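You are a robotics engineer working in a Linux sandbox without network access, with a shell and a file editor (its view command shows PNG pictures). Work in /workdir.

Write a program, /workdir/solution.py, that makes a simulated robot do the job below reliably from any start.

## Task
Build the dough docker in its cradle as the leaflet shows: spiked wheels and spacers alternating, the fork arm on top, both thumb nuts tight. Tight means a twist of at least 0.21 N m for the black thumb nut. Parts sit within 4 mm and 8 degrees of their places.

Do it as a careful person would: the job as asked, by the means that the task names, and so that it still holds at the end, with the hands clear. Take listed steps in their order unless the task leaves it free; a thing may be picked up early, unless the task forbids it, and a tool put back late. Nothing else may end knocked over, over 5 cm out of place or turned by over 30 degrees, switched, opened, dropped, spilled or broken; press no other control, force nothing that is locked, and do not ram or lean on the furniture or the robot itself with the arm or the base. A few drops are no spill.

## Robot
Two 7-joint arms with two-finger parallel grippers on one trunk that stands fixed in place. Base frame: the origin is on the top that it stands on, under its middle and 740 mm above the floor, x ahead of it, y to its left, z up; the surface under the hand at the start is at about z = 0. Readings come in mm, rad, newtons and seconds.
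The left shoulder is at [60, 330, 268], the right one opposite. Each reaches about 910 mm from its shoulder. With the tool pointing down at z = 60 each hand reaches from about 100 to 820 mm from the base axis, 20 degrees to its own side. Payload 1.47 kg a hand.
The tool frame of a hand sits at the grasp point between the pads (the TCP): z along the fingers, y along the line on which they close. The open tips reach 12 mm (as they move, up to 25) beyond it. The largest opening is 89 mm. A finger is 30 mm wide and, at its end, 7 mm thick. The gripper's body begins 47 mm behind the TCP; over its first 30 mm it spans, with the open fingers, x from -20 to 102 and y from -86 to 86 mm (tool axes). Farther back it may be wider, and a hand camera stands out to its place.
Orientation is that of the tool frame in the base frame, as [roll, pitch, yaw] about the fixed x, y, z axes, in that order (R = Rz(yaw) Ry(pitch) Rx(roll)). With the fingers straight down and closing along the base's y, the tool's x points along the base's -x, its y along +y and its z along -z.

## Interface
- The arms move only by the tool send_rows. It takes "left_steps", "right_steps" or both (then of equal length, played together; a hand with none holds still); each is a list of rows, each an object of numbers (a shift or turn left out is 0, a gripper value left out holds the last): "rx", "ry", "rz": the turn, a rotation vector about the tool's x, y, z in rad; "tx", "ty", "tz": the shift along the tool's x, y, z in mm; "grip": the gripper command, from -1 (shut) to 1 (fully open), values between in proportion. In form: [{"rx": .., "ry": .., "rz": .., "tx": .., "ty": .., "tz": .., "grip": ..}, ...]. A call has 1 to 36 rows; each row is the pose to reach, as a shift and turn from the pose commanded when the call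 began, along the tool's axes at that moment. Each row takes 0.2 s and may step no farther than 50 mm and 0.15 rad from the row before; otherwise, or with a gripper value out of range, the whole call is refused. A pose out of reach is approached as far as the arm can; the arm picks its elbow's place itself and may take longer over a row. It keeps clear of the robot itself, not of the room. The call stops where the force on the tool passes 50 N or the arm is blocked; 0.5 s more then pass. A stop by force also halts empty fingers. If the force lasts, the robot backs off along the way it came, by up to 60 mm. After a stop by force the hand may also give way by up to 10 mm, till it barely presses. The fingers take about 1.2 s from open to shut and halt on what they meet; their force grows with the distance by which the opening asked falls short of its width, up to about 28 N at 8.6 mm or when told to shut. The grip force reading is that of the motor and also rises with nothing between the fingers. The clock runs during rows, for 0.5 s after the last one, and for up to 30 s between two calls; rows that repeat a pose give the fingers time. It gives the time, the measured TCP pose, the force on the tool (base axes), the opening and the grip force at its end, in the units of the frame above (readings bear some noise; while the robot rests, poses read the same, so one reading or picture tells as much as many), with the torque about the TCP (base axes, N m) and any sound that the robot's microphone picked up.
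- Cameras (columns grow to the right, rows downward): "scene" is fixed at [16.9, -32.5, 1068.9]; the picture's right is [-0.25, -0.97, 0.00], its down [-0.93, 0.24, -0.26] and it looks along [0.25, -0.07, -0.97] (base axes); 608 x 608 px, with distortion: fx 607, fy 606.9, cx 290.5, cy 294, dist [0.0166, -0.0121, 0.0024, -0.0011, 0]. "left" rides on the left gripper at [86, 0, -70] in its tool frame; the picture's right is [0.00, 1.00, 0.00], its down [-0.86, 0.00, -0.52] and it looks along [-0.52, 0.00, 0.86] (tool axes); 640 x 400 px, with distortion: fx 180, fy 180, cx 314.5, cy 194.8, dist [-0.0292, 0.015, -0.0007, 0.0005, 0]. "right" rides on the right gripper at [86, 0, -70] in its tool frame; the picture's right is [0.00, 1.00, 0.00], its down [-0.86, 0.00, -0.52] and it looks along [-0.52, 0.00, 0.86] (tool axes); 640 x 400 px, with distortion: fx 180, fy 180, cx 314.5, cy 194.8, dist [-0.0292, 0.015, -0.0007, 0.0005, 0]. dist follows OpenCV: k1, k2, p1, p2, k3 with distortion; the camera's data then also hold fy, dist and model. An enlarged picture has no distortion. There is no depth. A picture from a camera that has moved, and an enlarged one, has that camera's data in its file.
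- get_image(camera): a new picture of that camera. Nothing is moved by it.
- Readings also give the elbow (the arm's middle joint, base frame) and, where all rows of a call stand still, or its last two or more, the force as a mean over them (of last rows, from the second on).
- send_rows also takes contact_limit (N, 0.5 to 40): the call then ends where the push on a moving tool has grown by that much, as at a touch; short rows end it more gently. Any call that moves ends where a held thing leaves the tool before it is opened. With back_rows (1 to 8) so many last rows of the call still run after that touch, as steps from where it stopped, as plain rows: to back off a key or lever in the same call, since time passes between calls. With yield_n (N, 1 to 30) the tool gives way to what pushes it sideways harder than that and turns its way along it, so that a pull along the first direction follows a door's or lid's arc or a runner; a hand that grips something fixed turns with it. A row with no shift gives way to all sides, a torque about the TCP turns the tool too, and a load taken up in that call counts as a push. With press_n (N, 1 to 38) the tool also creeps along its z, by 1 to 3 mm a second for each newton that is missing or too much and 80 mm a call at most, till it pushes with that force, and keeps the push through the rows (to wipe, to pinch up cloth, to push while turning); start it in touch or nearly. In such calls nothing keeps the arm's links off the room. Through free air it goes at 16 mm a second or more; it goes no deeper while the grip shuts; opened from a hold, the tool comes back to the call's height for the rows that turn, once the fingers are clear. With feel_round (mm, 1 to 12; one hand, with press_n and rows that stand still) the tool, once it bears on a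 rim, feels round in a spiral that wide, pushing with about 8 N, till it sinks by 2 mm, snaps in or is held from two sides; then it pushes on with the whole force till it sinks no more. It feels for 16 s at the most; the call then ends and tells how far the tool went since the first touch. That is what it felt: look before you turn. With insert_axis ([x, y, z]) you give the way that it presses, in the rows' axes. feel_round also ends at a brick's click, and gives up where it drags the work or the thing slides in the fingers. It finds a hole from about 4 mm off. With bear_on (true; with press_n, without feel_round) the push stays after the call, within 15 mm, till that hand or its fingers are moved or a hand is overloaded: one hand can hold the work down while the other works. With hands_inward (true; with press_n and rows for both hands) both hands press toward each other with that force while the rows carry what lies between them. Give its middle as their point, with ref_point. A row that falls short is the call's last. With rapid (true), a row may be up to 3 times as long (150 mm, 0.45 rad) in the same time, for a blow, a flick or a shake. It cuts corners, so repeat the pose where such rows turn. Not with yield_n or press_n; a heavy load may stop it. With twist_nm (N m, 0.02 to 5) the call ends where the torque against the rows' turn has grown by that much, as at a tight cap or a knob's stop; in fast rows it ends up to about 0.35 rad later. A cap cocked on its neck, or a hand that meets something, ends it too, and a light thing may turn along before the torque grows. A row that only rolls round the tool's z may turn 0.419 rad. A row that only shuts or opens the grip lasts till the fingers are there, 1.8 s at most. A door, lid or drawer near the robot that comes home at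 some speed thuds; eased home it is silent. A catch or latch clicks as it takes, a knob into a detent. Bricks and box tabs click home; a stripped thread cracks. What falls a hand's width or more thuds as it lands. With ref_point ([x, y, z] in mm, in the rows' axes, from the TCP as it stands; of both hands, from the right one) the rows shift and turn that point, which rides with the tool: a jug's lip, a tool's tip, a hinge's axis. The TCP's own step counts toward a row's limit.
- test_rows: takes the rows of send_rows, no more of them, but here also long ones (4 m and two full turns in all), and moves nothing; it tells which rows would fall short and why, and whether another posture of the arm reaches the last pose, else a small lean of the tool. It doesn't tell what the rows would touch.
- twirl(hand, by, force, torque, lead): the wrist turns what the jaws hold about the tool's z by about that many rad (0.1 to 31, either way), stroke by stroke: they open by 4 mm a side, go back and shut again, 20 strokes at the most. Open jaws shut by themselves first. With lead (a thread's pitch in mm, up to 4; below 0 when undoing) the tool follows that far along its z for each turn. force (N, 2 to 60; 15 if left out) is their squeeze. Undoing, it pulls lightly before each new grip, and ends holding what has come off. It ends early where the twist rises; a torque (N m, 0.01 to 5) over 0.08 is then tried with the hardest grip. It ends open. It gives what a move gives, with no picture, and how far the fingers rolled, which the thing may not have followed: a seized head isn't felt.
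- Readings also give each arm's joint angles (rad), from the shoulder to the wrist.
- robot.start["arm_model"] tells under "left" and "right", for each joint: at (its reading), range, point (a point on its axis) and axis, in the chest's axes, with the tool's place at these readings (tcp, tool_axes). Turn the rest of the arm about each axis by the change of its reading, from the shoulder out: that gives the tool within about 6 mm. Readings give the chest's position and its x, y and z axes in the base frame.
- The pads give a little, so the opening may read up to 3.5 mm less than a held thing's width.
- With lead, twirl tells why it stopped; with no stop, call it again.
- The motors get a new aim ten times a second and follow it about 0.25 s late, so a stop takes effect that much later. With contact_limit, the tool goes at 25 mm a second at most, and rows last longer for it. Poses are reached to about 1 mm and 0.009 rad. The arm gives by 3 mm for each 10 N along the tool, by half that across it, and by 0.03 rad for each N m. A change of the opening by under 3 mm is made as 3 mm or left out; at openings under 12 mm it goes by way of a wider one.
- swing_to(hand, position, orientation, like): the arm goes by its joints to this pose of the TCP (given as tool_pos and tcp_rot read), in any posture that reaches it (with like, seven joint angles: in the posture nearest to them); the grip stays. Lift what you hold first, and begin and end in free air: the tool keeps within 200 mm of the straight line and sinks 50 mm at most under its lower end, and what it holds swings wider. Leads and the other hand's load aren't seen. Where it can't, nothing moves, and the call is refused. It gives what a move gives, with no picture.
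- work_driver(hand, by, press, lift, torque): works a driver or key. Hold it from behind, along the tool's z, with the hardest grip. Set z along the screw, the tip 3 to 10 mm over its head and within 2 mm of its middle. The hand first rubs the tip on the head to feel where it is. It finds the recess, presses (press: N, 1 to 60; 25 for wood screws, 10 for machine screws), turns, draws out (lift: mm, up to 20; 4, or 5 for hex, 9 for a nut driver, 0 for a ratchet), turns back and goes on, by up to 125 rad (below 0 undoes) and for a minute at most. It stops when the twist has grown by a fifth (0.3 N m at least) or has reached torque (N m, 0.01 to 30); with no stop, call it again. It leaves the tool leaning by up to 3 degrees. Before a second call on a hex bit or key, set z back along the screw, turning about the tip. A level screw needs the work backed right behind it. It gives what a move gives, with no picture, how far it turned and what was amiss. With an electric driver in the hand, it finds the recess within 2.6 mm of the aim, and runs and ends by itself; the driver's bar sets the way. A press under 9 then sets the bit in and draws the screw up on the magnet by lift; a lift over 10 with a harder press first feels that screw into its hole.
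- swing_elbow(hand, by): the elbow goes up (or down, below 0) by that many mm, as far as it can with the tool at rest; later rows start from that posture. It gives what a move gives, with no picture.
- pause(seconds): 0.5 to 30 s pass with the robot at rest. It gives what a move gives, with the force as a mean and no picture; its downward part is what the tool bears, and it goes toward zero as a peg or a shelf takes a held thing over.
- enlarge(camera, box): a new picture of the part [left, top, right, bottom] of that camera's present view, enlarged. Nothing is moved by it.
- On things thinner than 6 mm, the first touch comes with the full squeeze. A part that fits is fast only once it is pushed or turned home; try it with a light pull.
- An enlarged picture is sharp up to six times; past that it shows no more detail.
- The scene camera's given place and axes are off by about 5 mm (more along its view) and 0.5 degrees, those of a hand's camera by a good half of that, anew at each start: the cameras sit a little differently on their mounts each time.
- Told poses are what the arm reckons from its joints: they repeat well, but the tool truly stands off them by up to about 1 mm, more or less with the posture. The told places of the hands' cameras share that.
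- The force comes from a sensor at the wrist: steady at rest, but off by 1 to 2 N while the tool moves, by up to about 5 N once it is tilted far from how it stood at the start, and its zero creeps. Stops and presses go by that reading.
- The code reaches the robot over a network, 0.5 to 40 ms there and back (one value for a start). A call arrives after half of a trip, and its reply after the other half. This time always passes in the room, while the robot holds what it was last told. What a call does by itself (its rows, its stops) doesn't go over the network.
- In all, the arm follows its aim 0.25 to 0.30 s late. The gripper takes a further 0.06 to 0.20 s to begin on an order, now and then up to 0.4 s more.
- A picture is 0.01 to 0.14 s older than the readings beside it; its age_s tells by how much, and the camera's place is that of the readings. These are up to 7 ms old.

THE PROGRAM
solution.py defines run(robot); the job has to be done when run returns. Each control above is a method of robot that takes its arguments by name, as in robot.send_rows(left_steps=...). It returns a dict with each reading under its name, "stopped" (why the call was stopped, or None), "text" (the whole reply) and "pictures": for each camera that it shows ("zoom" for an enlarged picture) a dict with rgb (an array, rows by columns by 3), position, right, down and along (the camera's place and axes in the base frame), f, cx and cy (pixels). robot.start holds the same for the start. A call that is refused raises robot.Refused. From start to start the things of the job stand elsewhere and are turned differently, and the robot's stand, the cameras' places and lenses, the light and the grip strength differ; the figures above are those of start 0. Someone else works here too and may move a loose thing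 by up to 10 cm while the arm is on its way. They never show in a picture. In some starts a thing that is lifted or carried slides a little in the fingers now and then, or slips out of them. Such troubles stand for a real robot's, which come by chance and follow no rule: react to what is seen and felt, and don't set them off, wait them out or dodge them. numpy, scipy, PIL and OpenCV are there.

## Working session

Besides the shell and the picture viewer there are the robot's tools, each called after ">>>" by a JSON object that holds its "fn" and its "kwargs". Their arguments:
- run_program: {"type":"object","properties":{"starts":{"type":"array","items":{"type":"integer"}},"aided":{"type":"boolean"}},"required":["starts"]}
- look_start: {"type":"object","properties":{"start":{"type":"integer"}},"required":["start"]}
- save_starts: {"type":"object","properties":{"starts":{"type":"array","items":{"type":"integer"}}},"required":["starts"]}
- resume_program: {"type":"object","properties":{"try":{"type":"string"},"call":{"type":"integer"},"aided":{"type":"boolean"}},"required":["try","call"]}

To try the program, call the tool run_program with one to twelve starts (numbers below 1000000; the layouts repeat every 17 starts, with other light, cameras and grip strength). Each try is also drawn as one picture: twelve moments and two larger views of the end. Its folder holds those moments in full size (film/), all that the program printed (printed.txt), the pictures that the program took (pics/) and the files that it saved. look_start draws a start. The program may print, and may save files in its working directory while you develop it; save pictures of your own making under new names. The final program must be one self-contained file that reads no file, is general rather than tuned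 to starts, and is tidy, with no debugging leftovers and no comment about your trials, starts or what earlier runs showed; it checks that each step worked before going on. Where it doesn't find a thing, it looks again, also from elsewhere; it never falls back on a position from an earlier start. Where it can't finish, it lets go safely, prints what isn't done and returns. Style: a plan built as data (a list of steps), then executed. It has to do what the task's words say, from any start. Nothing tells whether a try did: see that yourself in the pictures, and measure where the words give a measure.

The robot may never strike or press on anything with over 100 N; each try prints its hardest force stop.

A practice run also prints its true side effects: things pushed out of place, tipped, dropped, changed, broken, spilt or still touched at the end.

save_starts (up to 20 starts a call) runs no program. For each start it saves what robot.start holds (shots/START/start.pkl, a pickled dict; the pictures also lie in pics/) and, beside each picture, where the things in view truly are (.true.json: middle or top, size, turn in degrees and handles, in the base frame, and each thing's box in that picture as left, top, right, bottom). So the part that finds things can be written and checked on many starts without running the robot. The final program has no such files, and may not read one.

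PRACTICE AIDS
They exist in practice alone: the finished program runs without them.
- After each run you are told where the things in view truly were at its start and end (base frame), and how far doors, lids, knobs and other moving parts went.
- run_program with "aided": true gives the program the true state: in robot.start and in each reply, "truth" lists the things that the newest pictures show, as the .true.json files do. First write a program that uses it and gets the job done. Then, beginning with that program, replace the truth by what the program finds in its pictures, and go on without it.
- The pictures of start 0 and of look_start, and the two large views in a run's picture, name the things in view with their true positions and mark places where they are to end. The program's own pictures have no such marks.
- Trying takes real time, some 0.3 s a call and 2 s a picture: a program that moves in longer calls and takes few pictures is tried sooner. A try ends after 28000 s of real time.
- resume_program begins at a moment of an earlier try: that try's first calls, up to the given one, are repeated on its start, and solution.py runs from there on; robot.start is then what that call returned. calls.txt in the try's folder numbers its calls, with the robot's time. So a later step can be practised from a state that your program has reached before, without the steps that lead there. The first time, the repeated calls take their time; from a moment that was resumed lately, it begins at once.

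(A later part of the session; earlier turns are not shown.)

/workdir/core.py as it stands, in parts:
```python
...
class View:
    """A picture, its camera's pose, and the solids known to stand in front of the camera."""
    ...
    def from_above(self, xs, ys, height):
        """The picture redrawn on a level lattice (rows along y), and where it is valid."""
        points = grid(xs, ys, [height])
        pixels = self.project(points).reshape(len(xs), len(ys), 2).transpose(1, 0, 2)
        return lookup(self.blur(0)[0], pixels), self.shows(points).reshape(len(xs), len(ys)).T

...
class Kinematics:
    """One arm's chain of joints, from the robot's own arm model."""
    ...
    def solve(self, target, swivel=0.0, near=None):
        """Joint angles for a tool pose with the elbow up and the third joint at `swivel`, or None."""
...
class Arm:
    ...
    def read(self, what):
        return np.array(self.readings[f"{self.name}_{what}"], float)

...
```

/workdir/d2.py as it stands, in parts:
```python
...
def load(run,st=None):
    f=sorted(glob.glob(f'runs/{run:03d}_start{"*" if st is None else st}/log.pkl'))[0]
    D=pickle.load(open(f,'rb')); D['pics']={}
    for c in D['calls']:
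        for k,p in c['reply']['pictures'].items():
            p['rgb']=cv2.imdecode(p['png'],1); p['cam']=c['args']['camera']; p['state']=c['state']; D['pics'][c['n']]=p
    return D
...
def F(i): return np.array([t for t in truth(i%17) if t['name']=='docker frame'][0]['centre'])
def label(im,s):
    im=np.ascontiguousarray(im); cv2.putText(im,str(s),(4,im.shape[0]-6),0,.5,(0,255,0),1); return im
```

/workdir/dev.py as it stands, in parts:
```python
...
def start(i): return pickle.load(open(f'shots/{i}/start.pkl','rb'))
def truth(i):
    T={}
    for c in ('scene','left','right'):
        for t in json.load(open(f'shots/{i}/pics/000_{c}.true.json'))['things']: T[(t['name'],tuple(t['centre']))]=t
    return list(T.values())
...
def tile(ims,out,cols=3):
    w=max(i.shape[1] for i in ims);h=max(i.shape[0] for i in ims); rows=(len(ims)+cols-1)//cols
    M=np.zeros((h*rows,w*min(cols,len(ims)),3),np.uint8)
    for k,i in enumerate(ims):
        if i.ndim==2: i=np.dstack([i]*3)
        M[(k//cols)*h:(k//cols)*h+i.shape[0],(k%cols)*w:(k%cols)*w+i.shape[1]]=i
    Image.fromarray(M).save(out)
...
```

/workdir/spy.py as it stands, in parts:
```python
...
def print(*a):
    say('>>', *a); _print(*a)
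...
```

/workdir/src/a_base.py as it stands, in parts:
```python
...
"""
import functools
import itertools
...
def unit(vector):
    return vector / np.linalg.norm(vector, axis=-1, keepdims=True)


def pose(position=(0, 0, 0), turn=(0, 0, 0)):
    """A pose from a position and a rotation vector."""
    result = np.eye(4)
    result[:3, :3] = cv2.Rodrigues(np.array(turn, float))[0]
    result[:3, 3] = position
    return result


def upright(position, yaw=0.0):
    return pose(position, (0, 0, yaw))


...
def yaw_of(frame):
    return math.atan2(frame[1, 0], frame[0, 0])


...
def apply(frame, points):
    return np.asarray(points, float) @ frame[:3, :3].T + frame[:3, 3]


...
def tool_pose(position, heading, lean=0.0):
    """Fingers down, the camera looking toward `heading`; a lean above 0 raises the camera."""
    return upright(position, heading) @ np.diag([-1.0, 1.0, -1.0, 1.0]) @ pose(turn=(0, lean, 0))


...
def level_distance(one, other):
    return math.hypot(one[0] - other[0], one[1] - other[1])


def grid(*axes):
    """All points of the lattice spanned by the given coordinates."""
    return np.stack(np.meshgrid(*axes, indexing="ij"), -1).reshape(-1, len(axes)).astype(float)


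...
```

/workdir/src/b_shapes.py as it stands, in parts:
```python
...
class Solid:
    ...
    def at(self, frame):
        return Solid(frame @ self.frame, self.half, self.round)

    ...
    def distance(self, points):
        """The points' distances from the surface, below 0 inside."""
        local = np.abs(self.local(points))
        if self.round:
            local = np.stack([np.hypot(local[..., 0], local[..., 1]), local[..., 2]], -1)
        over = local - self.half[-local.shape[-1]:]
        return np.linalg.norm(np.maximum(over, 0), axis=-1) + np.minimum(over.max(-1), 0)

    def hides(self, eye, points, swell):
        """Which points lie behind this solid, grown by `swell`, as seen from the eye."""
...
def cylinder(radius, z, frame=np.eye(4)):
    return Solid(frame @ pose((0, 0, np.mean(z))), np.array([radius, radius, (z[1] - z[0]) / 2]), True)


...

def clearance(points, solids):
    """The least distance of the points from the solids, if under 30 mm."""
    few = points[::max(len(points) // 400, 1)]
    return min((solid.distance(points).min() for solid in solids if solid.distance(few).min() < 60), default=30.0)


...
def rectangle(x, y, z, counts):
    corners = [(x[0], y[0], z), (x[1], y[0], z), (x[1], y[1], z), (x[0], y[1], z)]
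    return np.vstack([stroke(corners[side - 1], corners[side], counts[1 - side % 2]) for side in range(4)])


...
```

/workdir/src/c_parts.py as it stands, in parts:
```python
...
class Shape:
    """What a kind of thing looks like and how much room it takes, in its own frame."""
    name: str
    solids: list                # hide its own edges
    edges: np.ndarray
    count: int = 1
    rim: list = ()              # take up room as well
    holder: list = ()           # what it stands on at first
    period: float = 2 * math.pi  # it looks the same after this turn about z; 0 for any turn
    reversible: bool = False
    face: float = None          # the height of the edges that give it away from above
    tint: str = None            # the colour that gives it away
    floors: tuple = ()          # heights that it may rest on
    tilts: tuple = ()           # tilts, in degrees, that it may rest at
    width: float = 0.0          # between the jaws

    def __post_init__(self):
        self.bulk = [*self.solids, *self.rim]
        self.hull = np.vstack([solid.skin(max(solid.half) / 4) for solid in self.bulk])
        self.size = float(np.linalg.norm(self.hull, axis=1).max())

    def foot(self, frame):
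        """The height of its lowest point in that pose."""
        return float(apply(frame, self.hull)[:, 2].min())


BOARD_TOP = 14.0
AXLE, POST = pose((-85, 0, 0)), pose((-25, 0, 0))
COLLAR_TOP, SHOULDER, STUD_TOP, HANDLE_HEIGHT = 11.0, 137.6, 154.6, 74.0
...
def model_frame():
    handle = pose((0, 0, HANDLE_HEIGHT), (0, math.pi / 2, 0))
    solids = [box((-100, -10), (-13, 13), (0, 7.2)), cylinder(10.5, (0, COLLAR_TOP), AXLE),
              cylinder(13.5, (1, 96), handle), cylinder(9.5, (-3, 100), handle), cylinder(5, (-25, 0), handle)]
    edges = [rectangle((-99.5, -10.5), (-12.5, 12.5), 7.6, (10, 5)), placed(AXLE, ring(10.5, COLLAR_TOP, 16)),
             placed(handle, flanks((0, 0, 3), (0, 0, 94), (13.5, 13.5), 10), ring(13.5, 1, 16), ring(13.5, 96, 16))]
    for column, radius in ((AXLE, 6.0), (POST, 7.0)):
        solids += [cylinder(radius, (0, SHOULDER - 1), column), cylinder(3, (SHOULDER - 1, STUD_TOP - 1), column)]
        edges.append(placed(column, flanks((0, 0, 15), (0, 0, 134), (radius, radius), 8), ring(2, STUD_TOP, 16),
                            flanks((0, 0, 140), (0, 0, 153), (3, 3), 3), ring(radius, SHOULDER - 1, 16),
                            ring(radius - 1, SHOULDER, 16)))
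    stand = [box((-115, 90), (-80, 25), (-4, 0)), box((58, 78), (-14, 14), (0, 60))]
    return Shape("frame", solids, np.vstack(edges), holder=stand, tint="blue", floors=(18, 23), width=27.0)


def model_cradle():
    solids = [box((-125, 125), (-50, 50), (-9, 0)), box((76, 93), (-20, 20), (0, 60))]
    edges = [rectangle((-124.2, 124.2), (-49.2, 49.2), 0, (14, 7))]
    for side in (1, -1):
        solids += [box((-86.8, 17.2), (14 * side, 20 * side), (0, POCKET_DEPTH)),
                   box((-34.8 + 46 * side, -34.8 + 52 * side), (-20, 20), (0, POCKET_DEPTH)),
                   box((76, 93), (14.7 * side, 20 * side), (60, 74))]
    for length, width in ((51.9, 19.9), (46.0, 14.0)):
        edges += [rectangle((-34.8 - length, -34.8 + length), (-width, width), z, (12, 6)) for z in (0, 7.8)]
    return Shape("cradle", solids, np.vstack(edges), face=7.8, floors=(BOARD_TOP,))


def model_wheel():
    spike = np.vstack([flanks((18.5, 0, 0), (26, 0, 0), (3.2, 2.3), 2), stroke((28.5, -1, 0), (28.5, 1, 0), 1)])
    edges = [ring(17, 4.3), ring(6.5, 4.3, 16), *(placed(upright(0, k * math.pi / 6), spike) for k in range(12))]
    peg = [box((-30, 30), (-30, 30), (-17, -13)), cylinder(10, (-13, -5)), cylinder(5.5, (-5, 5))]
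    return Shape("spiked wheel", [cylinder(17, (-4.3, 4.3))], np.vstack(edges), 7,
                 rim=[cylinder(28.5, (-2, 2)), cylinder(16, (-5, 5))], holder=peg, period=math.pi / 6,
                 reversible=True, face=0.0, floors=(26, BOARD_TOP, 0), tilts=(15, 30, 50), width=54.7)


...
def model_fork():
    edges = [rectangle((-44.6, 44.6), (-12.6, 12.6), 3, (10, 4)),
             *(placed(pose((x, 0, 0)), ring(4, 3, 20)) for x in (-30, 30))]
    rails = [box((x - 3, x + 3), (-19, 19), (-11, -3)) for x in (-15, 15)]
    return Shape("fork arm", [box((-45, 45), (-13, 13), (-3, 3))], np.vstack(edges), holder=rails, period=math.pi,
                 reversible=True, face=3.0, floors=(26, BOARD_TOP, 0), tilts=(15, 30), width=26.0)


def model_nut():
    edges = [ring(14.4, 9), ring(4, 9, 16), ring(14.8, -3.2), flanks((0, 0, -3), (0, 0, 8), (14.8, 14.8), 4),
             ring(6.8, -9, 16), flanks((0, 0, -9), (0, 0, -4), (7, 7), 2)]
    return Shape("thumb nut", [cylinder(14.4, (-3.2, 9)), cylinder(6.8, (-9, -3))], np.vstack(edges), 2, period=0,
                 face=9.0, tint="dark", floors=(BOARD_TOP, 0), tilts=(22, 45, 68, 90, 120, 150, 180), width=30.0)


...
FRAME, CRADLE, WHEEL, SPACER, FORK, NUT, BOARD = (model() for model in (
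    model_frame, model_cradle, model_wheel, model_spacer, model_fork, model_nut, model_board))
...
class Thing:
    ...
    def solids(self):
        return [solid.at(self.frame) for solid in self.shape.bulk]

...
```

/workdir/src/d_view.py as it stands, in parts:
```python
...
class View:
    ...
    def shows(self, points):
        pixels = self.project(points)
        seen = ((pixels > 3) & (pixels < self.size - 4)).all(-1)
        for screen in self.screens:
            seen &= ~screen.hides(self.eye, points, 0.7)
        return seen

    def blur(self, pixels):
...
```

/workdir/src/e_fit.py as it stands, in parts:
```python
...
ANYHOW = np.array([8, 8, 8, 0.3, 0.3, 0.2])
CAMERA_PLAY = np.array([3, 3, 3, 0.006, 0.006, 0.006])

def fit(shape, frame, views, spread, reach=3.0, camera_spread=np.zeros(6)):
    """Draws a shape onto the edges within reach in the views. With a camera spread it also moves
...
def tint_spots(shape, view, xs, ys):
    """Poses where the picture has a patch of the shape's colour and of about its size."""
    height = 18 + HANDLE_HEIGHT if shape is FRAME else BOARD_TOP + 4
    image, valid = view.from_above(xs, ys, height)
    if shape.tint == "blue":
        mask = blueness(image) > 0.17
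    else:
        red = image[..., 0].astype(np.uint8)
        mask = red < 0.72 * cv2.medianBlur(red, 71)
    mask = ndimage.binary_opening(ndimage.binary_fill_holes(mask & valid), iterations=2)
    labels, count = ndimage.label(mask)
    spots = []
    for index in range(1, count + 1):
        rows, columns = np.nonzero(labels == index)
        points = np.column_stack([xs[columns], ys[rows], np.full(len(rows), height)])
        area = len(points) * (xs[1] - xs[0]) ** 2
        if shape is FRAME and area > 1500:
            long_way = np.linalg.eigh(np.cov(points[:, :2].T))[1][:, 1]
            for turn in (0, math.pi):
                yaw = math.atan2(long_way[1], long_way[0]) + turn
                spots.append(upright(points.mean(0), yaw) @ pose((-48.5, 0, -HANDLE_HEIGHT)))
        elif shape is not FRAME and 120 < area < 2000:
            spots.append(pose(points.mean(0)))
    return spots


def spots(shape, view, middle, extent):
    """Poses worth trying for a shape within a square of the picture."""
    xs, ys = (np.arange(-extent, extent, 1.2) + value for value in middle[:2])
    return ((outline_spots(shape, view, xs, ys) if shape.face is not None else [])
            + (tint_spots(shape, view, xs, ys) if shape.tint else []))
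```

View /workdir/start0/pics/000_scene.png

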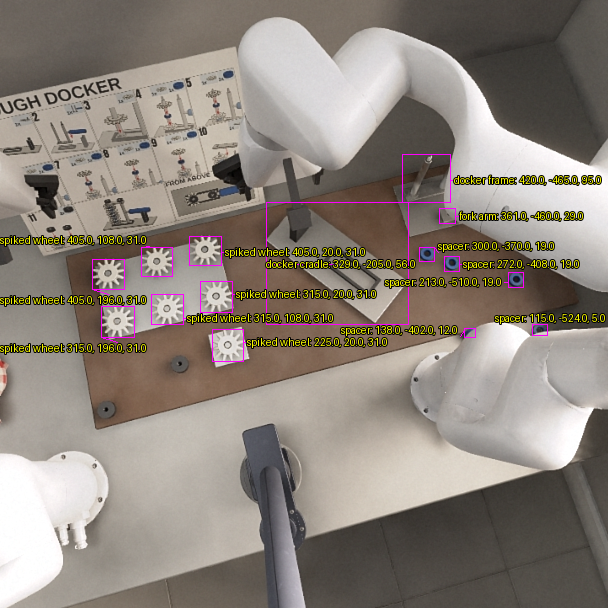

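```bash
cd /workdir && cat m2.py m0.py && python3 - <<'E'
from d2 import *
for t in truth(0): print(t)
s=start(0); print(s.keys()); print(s['arm_model']['right'])
E
ls runs/018_start2 runs/010_start0; cat runs/010_start0/trace.txt
```

```text
def run(robot):
    m=M(robot); L,R=m.L,m.R
    def see(a,p,hd,tcp,lean,pts):
        try: m.go(a,tool_pose(np.array(p)*(1,1,0)+tcp,D(hd),lean))
        except (Trouble,robot.Refused): return
        a.look(pts)
    m.go(L,tool_pose((300,400,300),D(-90)))
    C=upright((338,-102,23),D(-113)); P=apply(C,(-35,0,0)); pts=apply(C,grid([-135,135],[-60,60],[0])); pts=np.r_[pts,apply(C,[(84,0,80)])]
    for hd,f,s,z in ((-113,60,0,200),(-23,0,0,200),(157,60,40,200),(-68,100,-40,260),(112,40,0,260),(-158,0,0,160),(-113,0,0,160)):
        see(R,P,hd,f*compass(D(hd))+s*compass(D(hd+90))+(0,0,z),0,pts)
    Fr=upright((470,-365,18),D(-90)); P=apply(Fr,(-55,0,0))
    for hd,f,s,z in ((-90,0,0,260),(90,0,0,260),(180,-20,0,260),(-135,0,0,260),(135,0,0,260)):
        see(R,P,hd,f*compass(D(hd))+(0,0,z),0,apply(Fr,grid([-105,105],[-20,20],[0,160])))
        R.look(apply(Fr,grid([-100,-10],[-15,15],[130,160]))); R.look(apply(Fr,grid([-105,-5],[-20,20],[0,15])))
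        R.look(np.array([411,-360,30])+grid([-25,25],[-55,55],[0])); R.look(np.array([325,-323,20])+grid([-22,22],[-22,22],[0]))
    P=np.array([325,-323,20.])
    for hd,f,z in ((-90,0,140),(-90,86,140),(150,-20,140)): see(R,P,hd,f*compass(D(hd))+(0,0,z),0,P+grid([-22,22],[-22,22],[0]))
    R.open_to(26); robot.get_image(camera='right'); R.look(apply(R.tool,grid([15],[0,70],[-50,30])))
    R.open_to(56); robot.get_image(camera='right'); R.look(apply(R.tool,grid([15],[0,90],[-50,30])))
    m.go(R,tool_pose((300,-420,300),D(-90)))
    P=np.array([365,120,31.])
    for hd,f,s,z in ((-90,86,0,120),(-90,0,0,120),(180,60,40,120),(90,100,-40,200),(135,0,0,200),(-135,0,60,160),(90,0,0,100)):
        see(L,P,hd,f*compass(D(hd))+s*compass(D(hd+90))+(0,0,z),0,P+grid([-40,40],[-40,40],[0]))
    P=np.array([289,307,23.])
    for hd,f,z,lean in ((-90,86,110,0),(-90,0,110,0),(90,0,110,0),(180,-40,110,0),(180,-90,110,-.4)): see(L,P,hd,f*compass(D(hd))+(0,0,z),lean,P+grid([-25,25],[-25,25],[0]))
    m.go(L,tool_pose((330,100,200),D(-90))); m.go(R,tool_pose((330,-200,200),D(90),-.9))
    R.look(apply(L.tool,grid([-60,120],[-100,100],[-260,30])))
    m.go(L,tool_pose((330,100,200),D(180))); R.look(apply(L.tool,grid([-60,120],[-100,100],[-260,30])))
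class M:
    def __init__(s,robot):
        s.robot=robot; rd=dict(robot.start); s.L,s.R=Arm(robot,rd,'left'),Arm(robot,rd,'right')
    def go(s,a,T):
        for sw in (0,.3,-.3,.6,-.6):
            q=a.kinematics.solve(T,sw)
            if q is not None and a.kinematics.slack(q)>0.1: a.swing(T,q); return
        raise Trouble('no ik')
    def up(s,a,dz): return a.line(shifted(a.aim,(0,0,dz)))
    def box(s,a,c,h): return a.look(np.array(c)+grid([-h,h],[-h,h],[0]))
    def held(s,a,h=35,z=15): return a.look(apply(a.tool,grid([-h,h],[-h,h],[z])))
    def over(s,a,p,hd,d,h):
        s.go(a,tool_pose(np.array(p)+(0,0,d)+86*compass(hd),hd)); s.box(a,p,h)
D=math.radians
{'name': 'docker cradle', 'centre': [329.0, -205.0, 56.0], 'size': [250.0, 100.0, 83.0], 'yaw': 37.0, 'tilt': 0, 'foot_top_z': [14.0, 97.0], 'box': [186, 15, 324, 177]}
{'name': 'docker frame', 'centre': [420.0, -465.0, 95.0], 'size': [200.0, 27.0, 155.0], 'yaw': -90.0, 'tilt': 0, 'foot_top_z': [18.0, 173.0], 'box': [38, 154, 195, 201]}
{'name': 'spiked wheel', 'centre': [405.0, 20.0, 31.0], 'size': [56.0, 56.0, 10.0], 'yaw': -90.0, 'tilt': 0, 'foot_top_z': [26.0, 36.0], 'box': [366, 139, 394, 168]}
{'name': 'spacer', 'centre': [300.0, -370.0, 19.0], 'size': [25.0, 25.0, 9.0], 'yaw': -90.0, 'tilt': 0, 'foot_top_z': [14.0, 23.0], 'box': [158, 87, 176, 103]}
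{'name': 'spiked wheel', 'centre': [405.0, 108.0, 31.0], 'size': [56.0, 56.0, 10.0], 'yaw': -90.0, 'tilt': 0, 'foot_top_z': [26.0, 36.0], 'box': [409, 140, 438, 168]}
{'name': 'spacer', 'centre': [272.0, -408.0, 19.0], 'size': [25.0, 25.0, 9.0], 'yaw': 89.0, 'tilt': 0, 'foot_top_z': [14.0, 23.0], 'box': [125, 66, 147, 85]}
{'name': 'spiked wheel', 'centre': [405.0, 196.0, 31.0], 'size': [56.0, 56.0, 10.0], 'yaw': -90.0, 'tilt': 0, 'foot_top_z': [26.0, 36.0], 'box': [452, 140, 482, 167]}
{'name': 'spacer', 'centre': [287.0, -549.0, 19.0], 'size': [25.0, 25.0, 9.0], 'yaw': 31.0, 'tilt': 0, 'foot_top_z': [14.0, 23.0], 'box': [34, 72, 65, 93]}
{'name': 'spiked wheel', 'centre': [315.0, 20.0, 31.0], 'size': [56.0, 56.0, 10.0], 'yaw': -90.0, 'tilt': 0, 'foot_top_z': [26.0, 36.0], 'box': [373, 85, 406, 121]}
{'name': 'spacer', 'centre': [213.0, -510.0, 19.0], 'size': [25.0, 25.0, 9.0], 'yaw': -136.0, 'tilt': 0, 'foot_top_z': [14.0, 23.0], 'box': [7, 0, 50, 32]}
{'name': 'spiked wheel', 'centre': [315.0, 108.0, 31.0], 'size': [56.0, 56.0, 10.0], 'yaw': -90.0, 'tilt': 0, 'foot_top_z': [26.0, 36.0], 'box': [423, 86, 457, 122]}
{'name': 'spacer', 'centre': [138.0, -402.0, 12.0], 'size': [25.0, 25.0, 9.0], 'yaw': 156.0, 'tilt': 52, 'foot_top_z': [-3.0, 27.0]}
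{'name': 'spiked wheel', 'centre': [315.0, 196.0, 31.0], 'size': [56.0, 56.0, 10.0], 'yaw': -90.0, 'tilt': 0, 'foot_top_z': [26.0, 36.0], 'box': [471, 85, 509, 122]}
{'name': 'spacer', 'centre': [115.0, -524.0, 5.0], 'size': [25.0, 25.0, 9.0], 'yaw': -163.0, 'tilt': 180, 'foot_top_z': [0.0, 9.0]}
{'name': 'spiked wheel', 'centre': [225.0, 20.0, 31.0], 'size': [56.0, 56.0, 10.0], 'yaw': -90.0, 'tilt': 0, 'foot_top_z': [26.0, 36.0], 'box': [383, 10, 422, 61]}
{'name': 'fork arm', 'centre': [361.0, -460.0, 29.0], 'size': [90.0, 26.0, 6.0], 'yaw': -90.0, 'tilt': 0, 'foot_top_z': [26.0, 32.0], 'box': [98, 124, 157, 140]}
dict_keys(['stopped', 'text', 't', 'left_tool_pos', 'left_tcp_rot', 'left_wrist_force', 'left_moment', 'left_grip_width', 'left_grasp_force', 'left_joint angles', 'left_elbow', 'right_tool_pos', 'right_tcp_rot', 'right_wrist_force', 'right_moment', 'right_grip_width', 'right_grasp_force', 'right_joint angles', 'right_elbow', 'chest position', 'chest axes', 'pictures', 'arm_model'])
{'at': [0.87005, -0.3454, -0.22934, 2.14117, -0.07924, 1.33849, -2.46929], 'range': [[-3.05433, 3.05433], [-2.02458, 2.05949], [-3.05433, 3.05433], [-0.05236, 3.15905], [-3.05433, 3.05433], [-1.65806, 3.10669], [-3.05433, 3.05433]], 'point': [[60.0, -330.0, 0.0], [60.0, -330.0, 0.0], [-4.0, -405.8, 275.7], [36.2, -376.8, 293.0], [314.7, -163.0, 289.3], [314.7, -163.0, 289.3], [374.2, -115.7, 192.3]], 'axis': [[0.0, 0.0, 1.0], [-0.7643, 0.6449, 0.0], [-0.2184, -0.2588, 0.9409], [-0.6064, 0.7914, 0.077], [0.7615, 0.6058, -0.2304], [-0.6226, 0.7825, 0.0], [-0.0002, -0.0002, -1.0]], 'slides': [False, False, False, False, False, False, False], 'tcp': [374.1, -115.7, 42.5], 'tool_axes': [[-1.0, 0.0002, 0.0002], [0.0002, 1.0, -0.0002], [-0.0002, -0.0002, -1.0]]}
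runs/010_start0:
calls.txt
film
film.png
log.pkl
pics
printed.txt
solution.py
trace.txt

runs/018_start2:
calls.txt
film
film.png
log.pkl
pics
printed.txt
solution.py
trace.txt
#1 6s swing l  [330.3, 149.5, 329.7] F [-0.1, -0.1, 0.4] M [0.01, -0.01, 0.0] w 88.7 0.0
#2 enlarge left 
#3 8s swing l  [229.9, 479.9, 380.3] F [0.0, 0.1, 0.2] M [-0.01, -0.01, 0.0] w 88.7 0.0
#4 11s swing r  [339.8, -149.7, 329.8] F [0.4, -0.1, -0.1] M [0.02, 0.06, -0.01] w 88.7 0.0
#5 enlarge right 
#6 14s swing r  [339.5, -479.8, 329.8] F [0.2, 0.2, 0.2] M [-0.03, 0.03, 0.0] w 88.7 0.1
#7 enlarge right 
#8 15s swing r  [230.2, -489.8, 380.2] F [0.2, 0.0, -0.1] M [0.01, 0.04, -0.01] w 88.7 0.2
#9 get_image scene 
#10 18s swing l  [259.6, 199.6, 200.1] F [0.2, -0.5, 0.1] M [0.06, 0.03, 0.0] w 88.7 0.0
#11 enlarge left 
```

```bash
cd /workdir && python3 - <<'E'
from d2 import *
import time
for i in range(17):
    T=truth(i); f=F(i)
    c=[t for t in T if 'cradle' in t['name']][0]
    C=upright(c['centre'],np.radians(c['yaw'])); 
    ax=[apply(C@pose(turn=(0,0,k*np.pi)),(-64.8,0,0)) for k in (0,1)]
    print(i,'F',f[:2],'cradle',c['centre'][:2],c['yaw'],'axle rL',[int(level_distance(a,(60,330))) for a in ax],'rR',[int(level_distance(a,(60,-330))) for a in ax],[(t['name'],t['centre'],t['tilt']) for t in T if 'nut' in t['name']])
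s=start(0); K=Kinematics(s['arm_model']['left'],np.array(s['chest position']))
print(np.linalg.norm(np.diff(K.points,axis=0),axis=1), K.points, K.tool)
for z in (40,140,200,260,330):
    for r in (150,200,250,600,650,700,750,800):
        T=tool_pose((60+r,330,z),math.pi); q=K.solve(T); print(z,r,q)
E
```

```text
0 F [ 420. -465.] cradle [329.0, -205.0] 37.0 axle rL [613, 590] rR [233, 360] []
1 F [ 470. -465.] cradle [482.0, -241.0] 176.0 axle rL [753, 669] rR [493, 369] []
2 F [ 470. -365.] cradle [338.0, -102.0] -113.0 axle rL [480, 552] rR [418, 303] []
3 F [ 470. -515.] cradle [342.0, -207.0] 45.0 axle rL [628, 590] rR [248, 368] []
4 F [ 420. -465.] cradle [340.0, -153.0] -54.0 axle rL [493, 622] rR [333, 341] []
5 F [ 420. -465.] cradle [327.0, -173.0] 101.0 axle rL [631, 507] rR [294, 336] []
6 F [ 420. -565.] cradle [352.0, -287.0] 77.0 axle rL [734, 633] rR [278, 324] []
7 F [ 470. -465.] cradle [419.0, -220.0] 19.0 axle rL [644, 675] rR [310, 440] []
8 F [ 420. -465.] cradle [305.0, -185.0] -90.0 axle rL [512, 629] rR [322, 257] []
9 F [ 420. -365.] cradle [286.0, -9.0] 2.0 axle rL [377, 444] rR [357, 434] []
10 F [ 470. -415.] cradle [351.0, -125.0] 133.0 axle rL [603, 476] rR [370, 353] []
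11 F [ 420. -365.] cradle [330.0, -84.0] 9.0 axle rL [471, 524] rR [313, 420] []
12 F [ 420. -465.] cradle [324.0, -185.0] 177.0 axle rL [613, 549] rR [357, 248] []
13 F [ 420. -465.] cradle [296.0, -193.0] 140.0 axle rL [632, 516] rR [301, 258] []
14 F [ 420. -365.] cradle [357.0, -89.0] 116.0 axle rL [577, 449] rR [373, 402] []
15 F [ 470. -415.] cradle [424.0, -171.0] 23.0 axle rL [607, 636] rR [332, 462] []
16 F [ 470. -565.] cradle [385.0, -260.0] -4.0 axle rL [640, 710] rR [270, 395] []
[  0.   293.03  52.6  351.16   0.   123.25] [[ 59.9 330.  268. ]
 [ 59.9 330.  268. ]
 [ 23.9 485.1 514. ]
 [ 71.6 470.2 530.4]
 [378.5 301.4 505.2]
 [378.5 301.4 505.2]
 [440.9 258.4 408. ]] [[ -1.   -0.   -0.  440.7]
 [ -0.    1.    0.  258.7]
 [  0.    0.   -1.  258.3]
 [  0.    0.    0.    1. ]]
40 150 [-0.   -1.11  0.    3.37  0.    0.88 -0.  ]
40 200 [-0.   -0.58  0.    3.19  0.    0.54 -0.  ]
40 250 [-0.   -0.32  0.    3.02  0.    0.44 -0.  ]
40 600 [-0.    0.67  0.    1.66  0.    0.81 -0.  ]
40 650 [-0.    0.83  0.    1.37  0.    0.94 -0.  ]
40 700 [-0.    1.06  0.    0.95  0.    1.13 -0.  ]
40 750 None
40 800 None
140 150 [-0.   -1.37  0.    3.14  0.    1.38 -0.  ]
140 200 [-0.   -0.99  0.    3.03  0.    1.1  -0.  ]
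140 250 [-0.   -0.7   0.    2.9   0.    0.94 -0.  ]
140 600 [-0.    0.52  0.    1.59  0.    1.03 -0.  ]
140 650 [-0.    0.71  0.    1.29  0.    1.15 -0.  ]
140 700 [-0.    0.98  0.    0.81  0.    1.35 -0.  ]
140 750 None
140 800 None
200 150 [-0.   -1.33  0.    2.96  0.    1.51 -0.  ]
200 200 [-0.   -1.04  0.    2.88  0.    1.31 -0.  ]
200 250 [-0.   -0.79  0.    2.77  0.    1.16 -0.  ]
200 600 [-0.    0.46  0.    1.5   0.    1.18 -0.  ]
200 650 [-0.    0.67  0.    1.17  0.    1.3  -0.  ]
200 700 None
200 750 None
200 800 None
260 150 [-0.   -1.26  0.    2.77  0.    1.63 -0.  ]
260 200 [-0.   -1.03  0.    2.7   0.    1.47 -0.  ]
260 250 [-0.   -0.81  0.    2.61  0.    1.35 -0.  ]
260 600 [-0.    0.44  0.    1.36  0.    1.34 -0.  ]
260 650 [-0.    0.68  0.    0.98  0.    1.48 -0.  ]
260 700 None
260 750 None
260 800 None
330 150 [-0.   -1.16  0.    2.53  0.    1.77 -0.  ]
330 200 [-0.   -0.97  0.    2.48  0.    1.64 -0.  ]
330 250 [-0.   -0.79  0.    2.4   0.    1.53 -0.  ]
330 600 [-0.    0.47  0.    1.11  0.    1.55 -0.  ]
330 650 None
330 700 None
330 750 None
330 800 None
```

```bash
cd /workdir
python3 - <<'E'
from dims import *
D=load(10,0)
for n,p in D['pics'].items(): print(n,p['rgb'].shape,p['f'],D['calls'][n-1]['args'])
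ims=[cv2.resize(start(i)['pictures']['scene']['rgb'],(266,266),interpolation=cv2.INTER_AREA) for i in range(17)]
tile([label(m,i) for i,m in enumerate(ims)],'v/a.png',6)
print([ (start(i)['left_tool_pos'],start(i)['right_tool_pos']) for i in range(17)])
E
sed -n 1,12p runs/017_start2/trace.txt; grep -h twirl runs/01[5-7]*/trace.txt | cut -c1-400
```

```text
2 (397, 640, 3) 312.8 {'camera': 'left', 'box': [132, 0, 495, 212]}
5 (397, 640, 3) 314.5 {'camera': 'right', 'box': [133, 0, 494, 213]}
7 (397, 640, 3) 313.6 {'camera': 'right', 'box': [134, 0, 496, 212]}
9 (608, 608, 3) 607.0 {'camera': 'scene'}
11 (397, 640, 3) 281.1 {'camera': 'left', 'box': [140, 90, 546, 236]}
[([440.9, 258.5, 258.3], [374.2, -115.7, 310.3]), ([417.9, 198.4, 305.0], [402.7, -228.0, 269.6]), ([407.6, 361.9, 280.4], [389.1, -45.7, 296.1]), ([483.0, 114.8, 259.3], [415.9, -203.3, 304.2]), ([411.7, 210.1, 261.7], [423.8, -188.6, 314.4]), ([396.3, 239.2, 315.6], [368.1, -132.9, 355.2]), ([317.3, 43.7, 368.4], [179.7, -712.1, 293.8]), ([348.4, 178.8, 364.4], [376.2, -110.4, 343.0]), ([409.5, 216.1, 282.6], [439.5, -144.7, 270.9]), ([331.6, 410.8, 349.7], [461.7, 25.8, 353.7]), ([382.4, 260.7, 326.9], [381.6, -86.9, 326.3]), ([364.0, 366.3, 367.7], [461.8, -27.8, 357.6]), ([415.5, 203.5, 261.7], [436.5, -154.2, 274.3]), ([413.4, 208.8, 318.1], [379.8, -94.9, 356.3]), ([415.3, 466.8, 343.3], [462.0, 14.3, 326.5]), ([384.1, 258.0, 298.1], [375.8, -109.8, 330.5]), ([389.1, 43.4, 305.5], [444.1, -313.2, 273.2])]
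#4 50s swing l  [255.5, 227.5, 82.6] F [0.0, 0.2, 0.0] M [-0.02, 0.0, 0.0] w 88.8 0.0
#5 enlarge left 
#6 52s swing l  [331.9, 232.8, 83.3] F [-0.1, 0.1, 0.2] M [-0.01, -0.03, 0.0] w 88.8 0.1
#7 enlarge left 
#8 58s swing l  [289.1, 392.8, 82.9] F [-0.2, 0.5, 0.6] M [-0.06, -0.03, 0.0] w 88.8 0.0
#9 enlarge left 
#10 59s send_ l  [288.8, 392.9, 82.8] F [-0.1, 0.1, 0.5] M [-0.02, -0.02, 0.0] w 43.7 0.0
#11 63s swing l  [288.9, 306.6, 92.7] F [0.0, 0.3, 0.1] M [-0.03, 0.0, -0.01] w 43.7 0.1
#12 enlarge left 
#13 66s send_ l {'contact_limit': 6} [289.4, 306.9, 43.6] F [-0.2, 0.4, -0.1] M [-0.05, -0.03, 0.0] w 43.7 0.2
#14 enlarge left 
#15 67s send_ l  [289.3, 307.2, 44.0] F [-0.2, 0.2, 0.2] M [-0.03, -0.05, 0.0] w 29.9 27.8
#24 140s twirl l {'by': 25, 'force': 15, 'torque': 0.3, 'lead': 1} [362.5, -42.2, 197.9] F [0.0, 0.0, -0.1] M [0.0, 0.01, 0.0] w 44.9 0.1 fingers rolled: 20.42 strokes: 7
#27 203s twirl l {'by': 25, 'force': 15, 'torque': 0.3, 'lead': 1} [364.0, -42.4, 195.3] F [-0.1, 0.2, 0.0] M [-0.02, -0.01, 0.0] w 44.9 0.1 fingers rolled: 15.708 strokes: 6
#30 228s twirl l {'by': 25, 'force': 15, 'torque': 0.3, 'lead': 1} [363.2, -42.3, 194.8] F [0.2, 0.1, -0.2] M [-0.02, 0.03, 0.0] w 45.3 0.1 fingers rolled: 1.92 strokes: 3 stopped: the twist at the wrist rose to the torque asked for
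```

View /workdir/v/a.png

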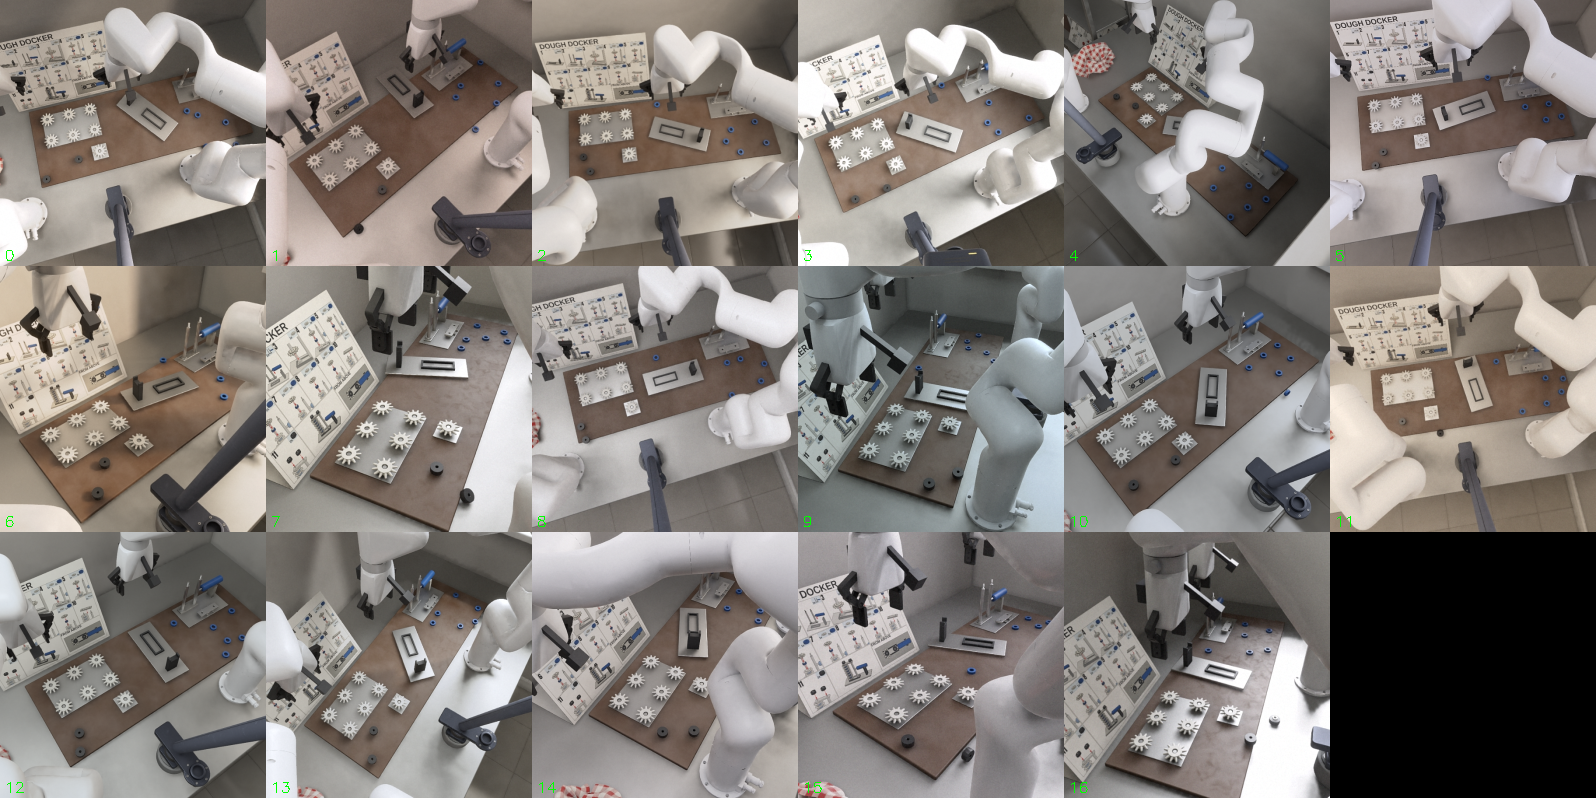

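```bash
cd /workdir && cat > t6.py <<'E'
from dims import *
import time
xs,ys=np.arange(0,750,5.),np.arange(-950,950,5.)
ims=[]
for i in range(17):
    s=start(i); print(i,np.round(s['pictures']['scene']['position']),end=' ')
    row=[]
    for c in ('scene','left','right'):
        v=View(s['pictures'][c]); im,valid=v.from_above(xs,ys,14)
        b=(im[...,0]-im[...,1])/(im[...,0]+im[...,1]+10)
        b=b-np.median(b[valid])
        row.append(np.clip(128+b*1500,0,255)*valid)
    ims.append(np.hstack(row).astype(np.uint8)[::2,::2])
tile(ims,'v/a.png',6)
E
python3 t6.py
```

```text
0 [  17.  -32. 1069.] 1 [-14. 244. 936.] 2 [ -38.   36. 1066.] 3 [ -73.   18. 1406.] 4 [-292. -758. 1198.] 5 [ -23.  -78. 1047.] 6 [-184.  303.  722.] 7 [148. 626. 638.] 8 [  -1.  -31. 1111.] 9 [ 82. 738. 674.] 10 [-74. 367. 900.] 11 [  28.   40. 1092.] 12 [-122.  253.  955.] 13 [ 49. 344. 975.] 14 [ 41. 702. 805.] 15 [-45. 659. 551.] 16 [156. 553. 639.] 
```

View /workdir/v/a.png

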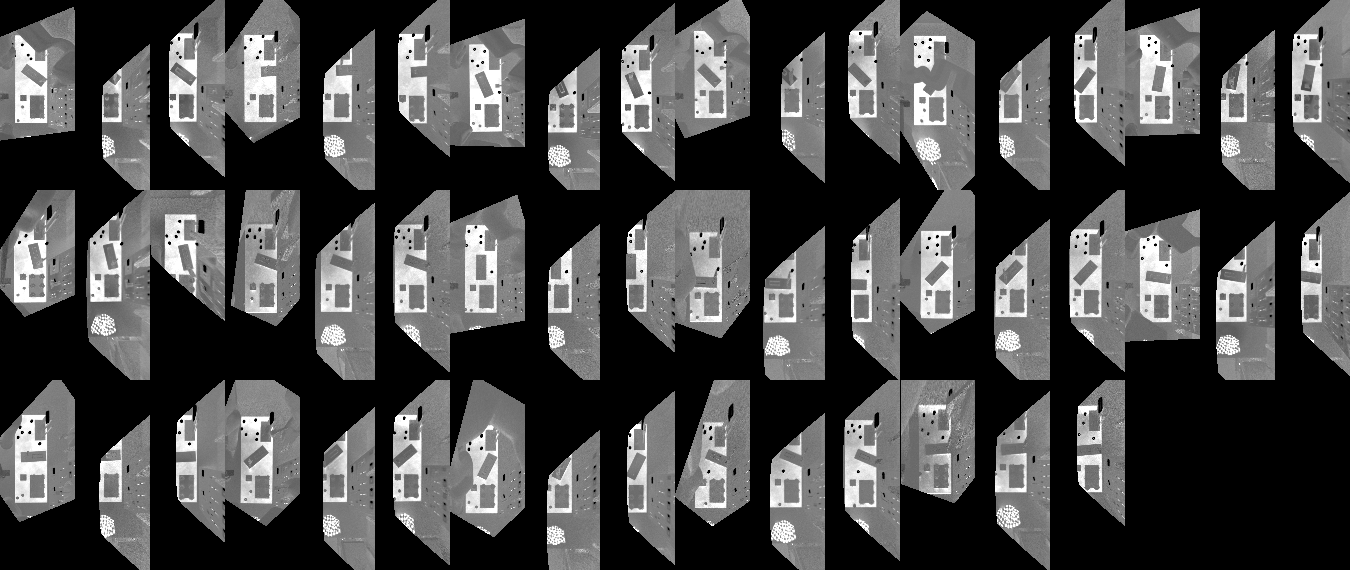

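View /workdir/runs/010_start16/film.png

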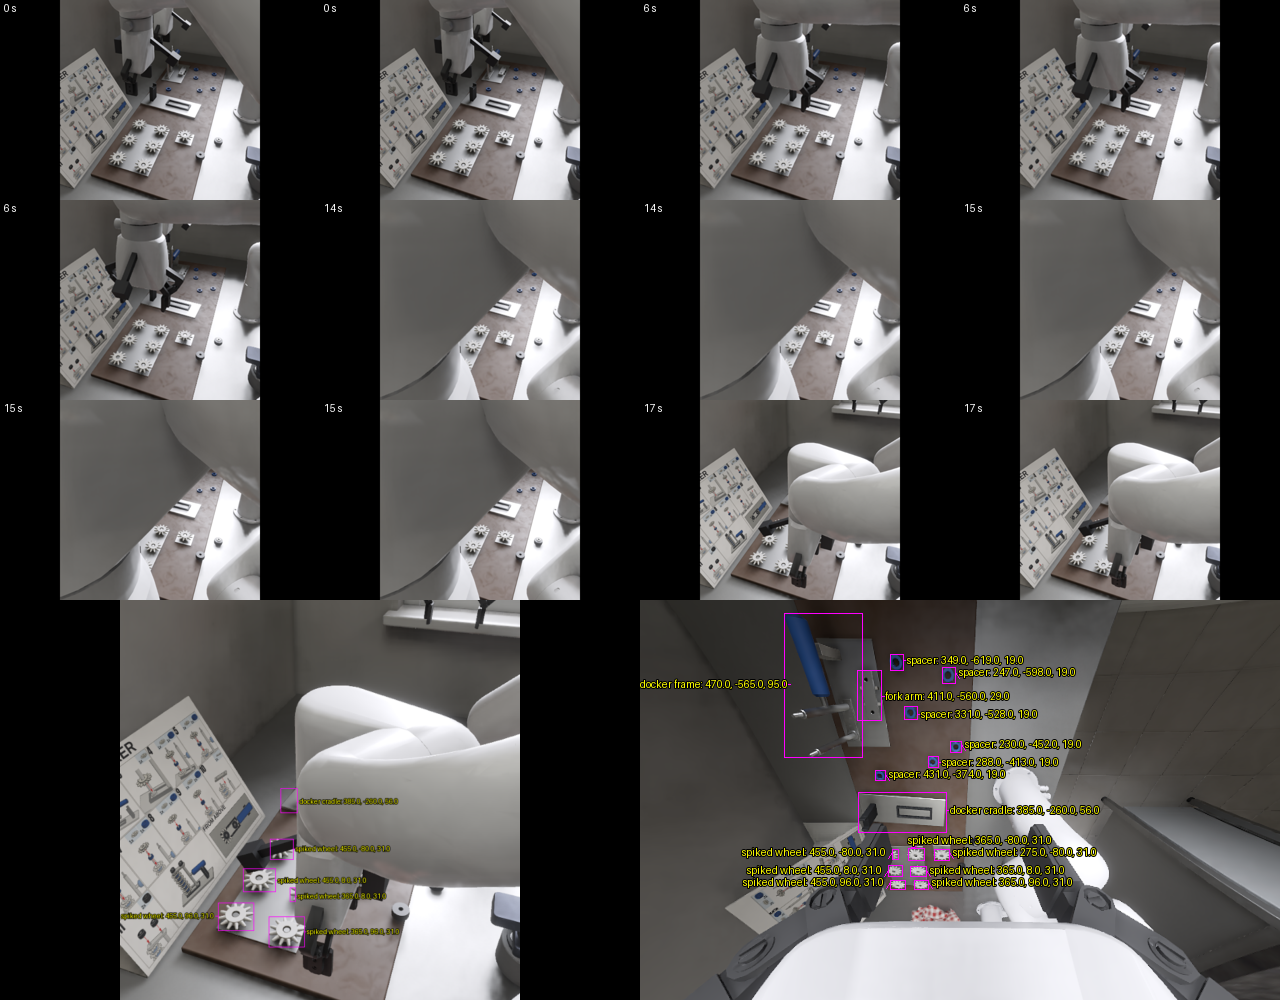

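```bash
cd /workdir && python3 - <<'E'
import re
def sub(f,a,b,c=1):
    s=open(f).read(); assert a in s,(f,a); open(f,'w').write(s.replace(a,b,c))
sub('src/a_base.py','import functools','import copy\nimport functools')
sub('src/b_shapes.py','''def clearance(points, solids):
    """The least distance of the points from the solids, if under 30 mm."""
    few = points[::max(len(points) // 400, 1)]
    return min((solid.distance(points).min() for solid in solids if solid.distance(few).min() < 60), default=30.0)
''','''def is_clear(points, solids, margin=0.3):
    """Whether all the points keep a margin from all the solids."""
    few = points[::max(len(points) // 400, 1)]
    middle = few.mean(0)
    radius = np.linalg.norm(few - middle, axis=1).max()
    return not any(solid.distance(middle) < radius + margin + 30 and solid.distance(few).min() < margin + 30
                   and solid.distance(points).min() < margin for solid in solids)
''')
sub('src/d_view.py','''        for screen in self.screens:
            seen &= ~screen.hides(self.eye, points, 0.7)
        return seen
''','''        rays = unit(points - self.eye)
        for screen in self.screens:
            middle = screen.frame[:3, 3] - self.eye
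            tangent = middle @ middle - screen.half @ screen.half
            near = seen & (rays @ middle > (math.sqrt(tangent) if tangent > 0 else -np.inf))
            if near.any():
                seen[near] = ~screen.hides(self.eye, points[near], 0.7)
        return seen

    def behind(self, screens):
        """The same view with more solids in front of the camera."""
        view = copy.copy(self)
        view.screens = self.screens + screens
        return view
''')
# parts: grips
sub('src/c_parts.py','''    width: float = 0.0          # between the jaws
''','''    width: float = 0.0          # between the jaws
    grip: np.ndarray = None     # the tool's axes in a square grasp, at the point held
    bites: tuple = (3.0,)       # how far the finger tips may reach past that point
''')
sub('src/c_parts.py','''        self.size = float(np.linalg.norm(self.hull, axis=1).max())
''','''        self.size = float(np.linalg.norm(self.hull, axis=1).max())
        self.turns = np.arange(0, 2 * math.pi - 0.01, self.period or math.pi / 12)
        if self.grip is None:
            self.grip = tool_pose(0, 0.0)
''')
sub('src/c_parts.py','''    return Shape("frame", solids, np.vstack(edges), holder=stand, tint="blue", floors=(18, 23), width=27.0)
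''','''    studs = [cylinder(7, (SHOULDER - 1, STUD_TOP), column) for column in (AXLE, POST)]
    return Shape("frame", solids, np.vstack(edges), rim=studs, holder=stand, tint="blue", floors=(18, 23, BOARD_TOP),
                 width=27.0, grip=tool_pose((8, 0, 78), 0.0, 0.58), bites=(13.0,))
''')
sub('src/c_parts.py','''tilts=(15, 30, 50), width=54.7)''','''tilts=(15, 30, 50), width=54.7,
                 grip=tool_pose(0, math.pi / 12), bites=(5.0, 3.0))''')
sub('src/c_parts.py','''tilts=(15, 30), width=26.0)''','''tilts=(15, 30), width=26.0, bites=(2.0,))''')
sub('src/c_parts.py','''tilts=(22, 45, 68, 90, 120, 150, 180), width=30.0)''','''tilts=(22, 45, 68, 90, 120, 150, 180), width=30.0,
                 bites=(4.0,))''')
sub('src/c_parts.py','''    edges = [rectangle((-124.2, 124.2), (-49.2, 49.2), 0, (14, 7))]
''','''    edges = [rectangle((-124.2, 124.2), (-49.2, 49.2), 0, (14, 7))]
''')
sub('src/e_fit.py','''def spots(shape, view, middle, extent):
    """Poses worth trying for a shape within a square of the picture."""
    xs, ys = (np.arange(-extent, extent, 1.2) + value for value in middle[:2])
''','''def spots(shape, view, area):
    """Poses worth trying for a shape in the part of the picture that shows an area."""
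    xs, ys = (np.arange(values.min(), values.max(), 1.2) for values in area.T[:2])
''')
sub('src/e_fit.py','''else BOARD_TOP + 4
''','''else BOARD_TOP + 11
''')
s=open('src/e_fit.py').read().rstrip()+'''


def board_pose(views):
    """The pose of the board-sized rectangle that holds the most brown, or None if there is too little."""
    pitch = 5.0
    xs, ys, offsets = np.arange(0, 800, pitch), np.arange(-1000, 1000, pitch), np.arange(-550, 551, pitch)
    brown = np.zeros((len(ys), len(xs)), np.float32)
    for view in views:
        image, valid = view.from_above(xs, ys, BOARD_TOP)
        redness = (image[..., 0] - image[..., 1]) / (image[..., 0] + image[..., 1] + 10)
        if valid.any():
            brown[valid & (redness > np.percentile(redness[valid], 30) + 0.04)] = 1
    options = []
    for yaw in np.radians(np.arange(-30, 31, 1.5)):
        outside = BOARD.solids[0].at(upright(0, yaw)).distance(grid(offsets, offsets, [-1]))
        pattern = (2.0 * (outside < 0) - (outside < 40)).reshape(len(offsets), -1).T
        score = cv2.filter2D(brown, -1, pattern / (outside < 0).sum(), borderType=cv2.BORDER_CONSTANT)
        row, column = np.unravel_index(score.argmax(), score.shape)
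        options.append((score.max(), upright((xs[column], ys[row], BOARD_TOP), yaw)))
    score, frame = max(options, key=lambda option: option[0])
    return fit(BOARD, frame, views, BOARD_PLAY, reach=15)[0] if score > 0.3 else None


'''
s=s.replace('CAMERA_PLAY = ','BOARD_PLAY = np.array([15, 15, 0, 0, 0, 0.03])\nCAMERA_PLAY = ',1)
open('src/e_fit.py','w').write(s)
E
python3 build.py m0.py m2.py; cat > t6.py <<'E'
from dims import *
import time
for i in range(17):
    s=start(i); t=time.time(); B=board_pose([View(p) for p in s['pictures'].values()]); f=F(i)
    print(i,B[:2,3]-(f[0]-115,f[1]+310),'%.2f %.1fs'%(np.degrees(yaw_of(B)),time.time()-t))
E
python3 t6.py; python3 sheet.py 18 2 1 -16
```

```text
0 [  4.43 -30.85] -0.43 1.3s
1 [ -1.26 -33.68] 0.03 1.3s
2 [  1.43 -32.1 ] -1.80 1.2s
3 [ -1.89 -28.85] -2.16 1.2s
4 [-0.63  3.4 ] -1.31 1.2s
5 [  0.86 -18.48] 0.30 1.2s
6 [ -4.66 -29.7 ] -0.00 1.2s
7 [  4.16 -32.91] -0.65 1.3s
8 [ -0.62 -27.42] 0.34 1.3s
9 [ -1.64 -29.12] -0.20 1.3s
10 [  7.15 -32.85] 0.44 1.2s
11 [ -3.28 -35.76] -0.11 1.2s
12 [ -0.61 -32.97] 0.09 1.2s
13 [  2.73 -21.55] -0.15 1.2s
14 [  3.81 -24.13] -1.16 1.2s
15 [ -3.54 -29.93] -0.14 1.2s
16 [ -2.08 -15.31] -0.27 1.2s
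```

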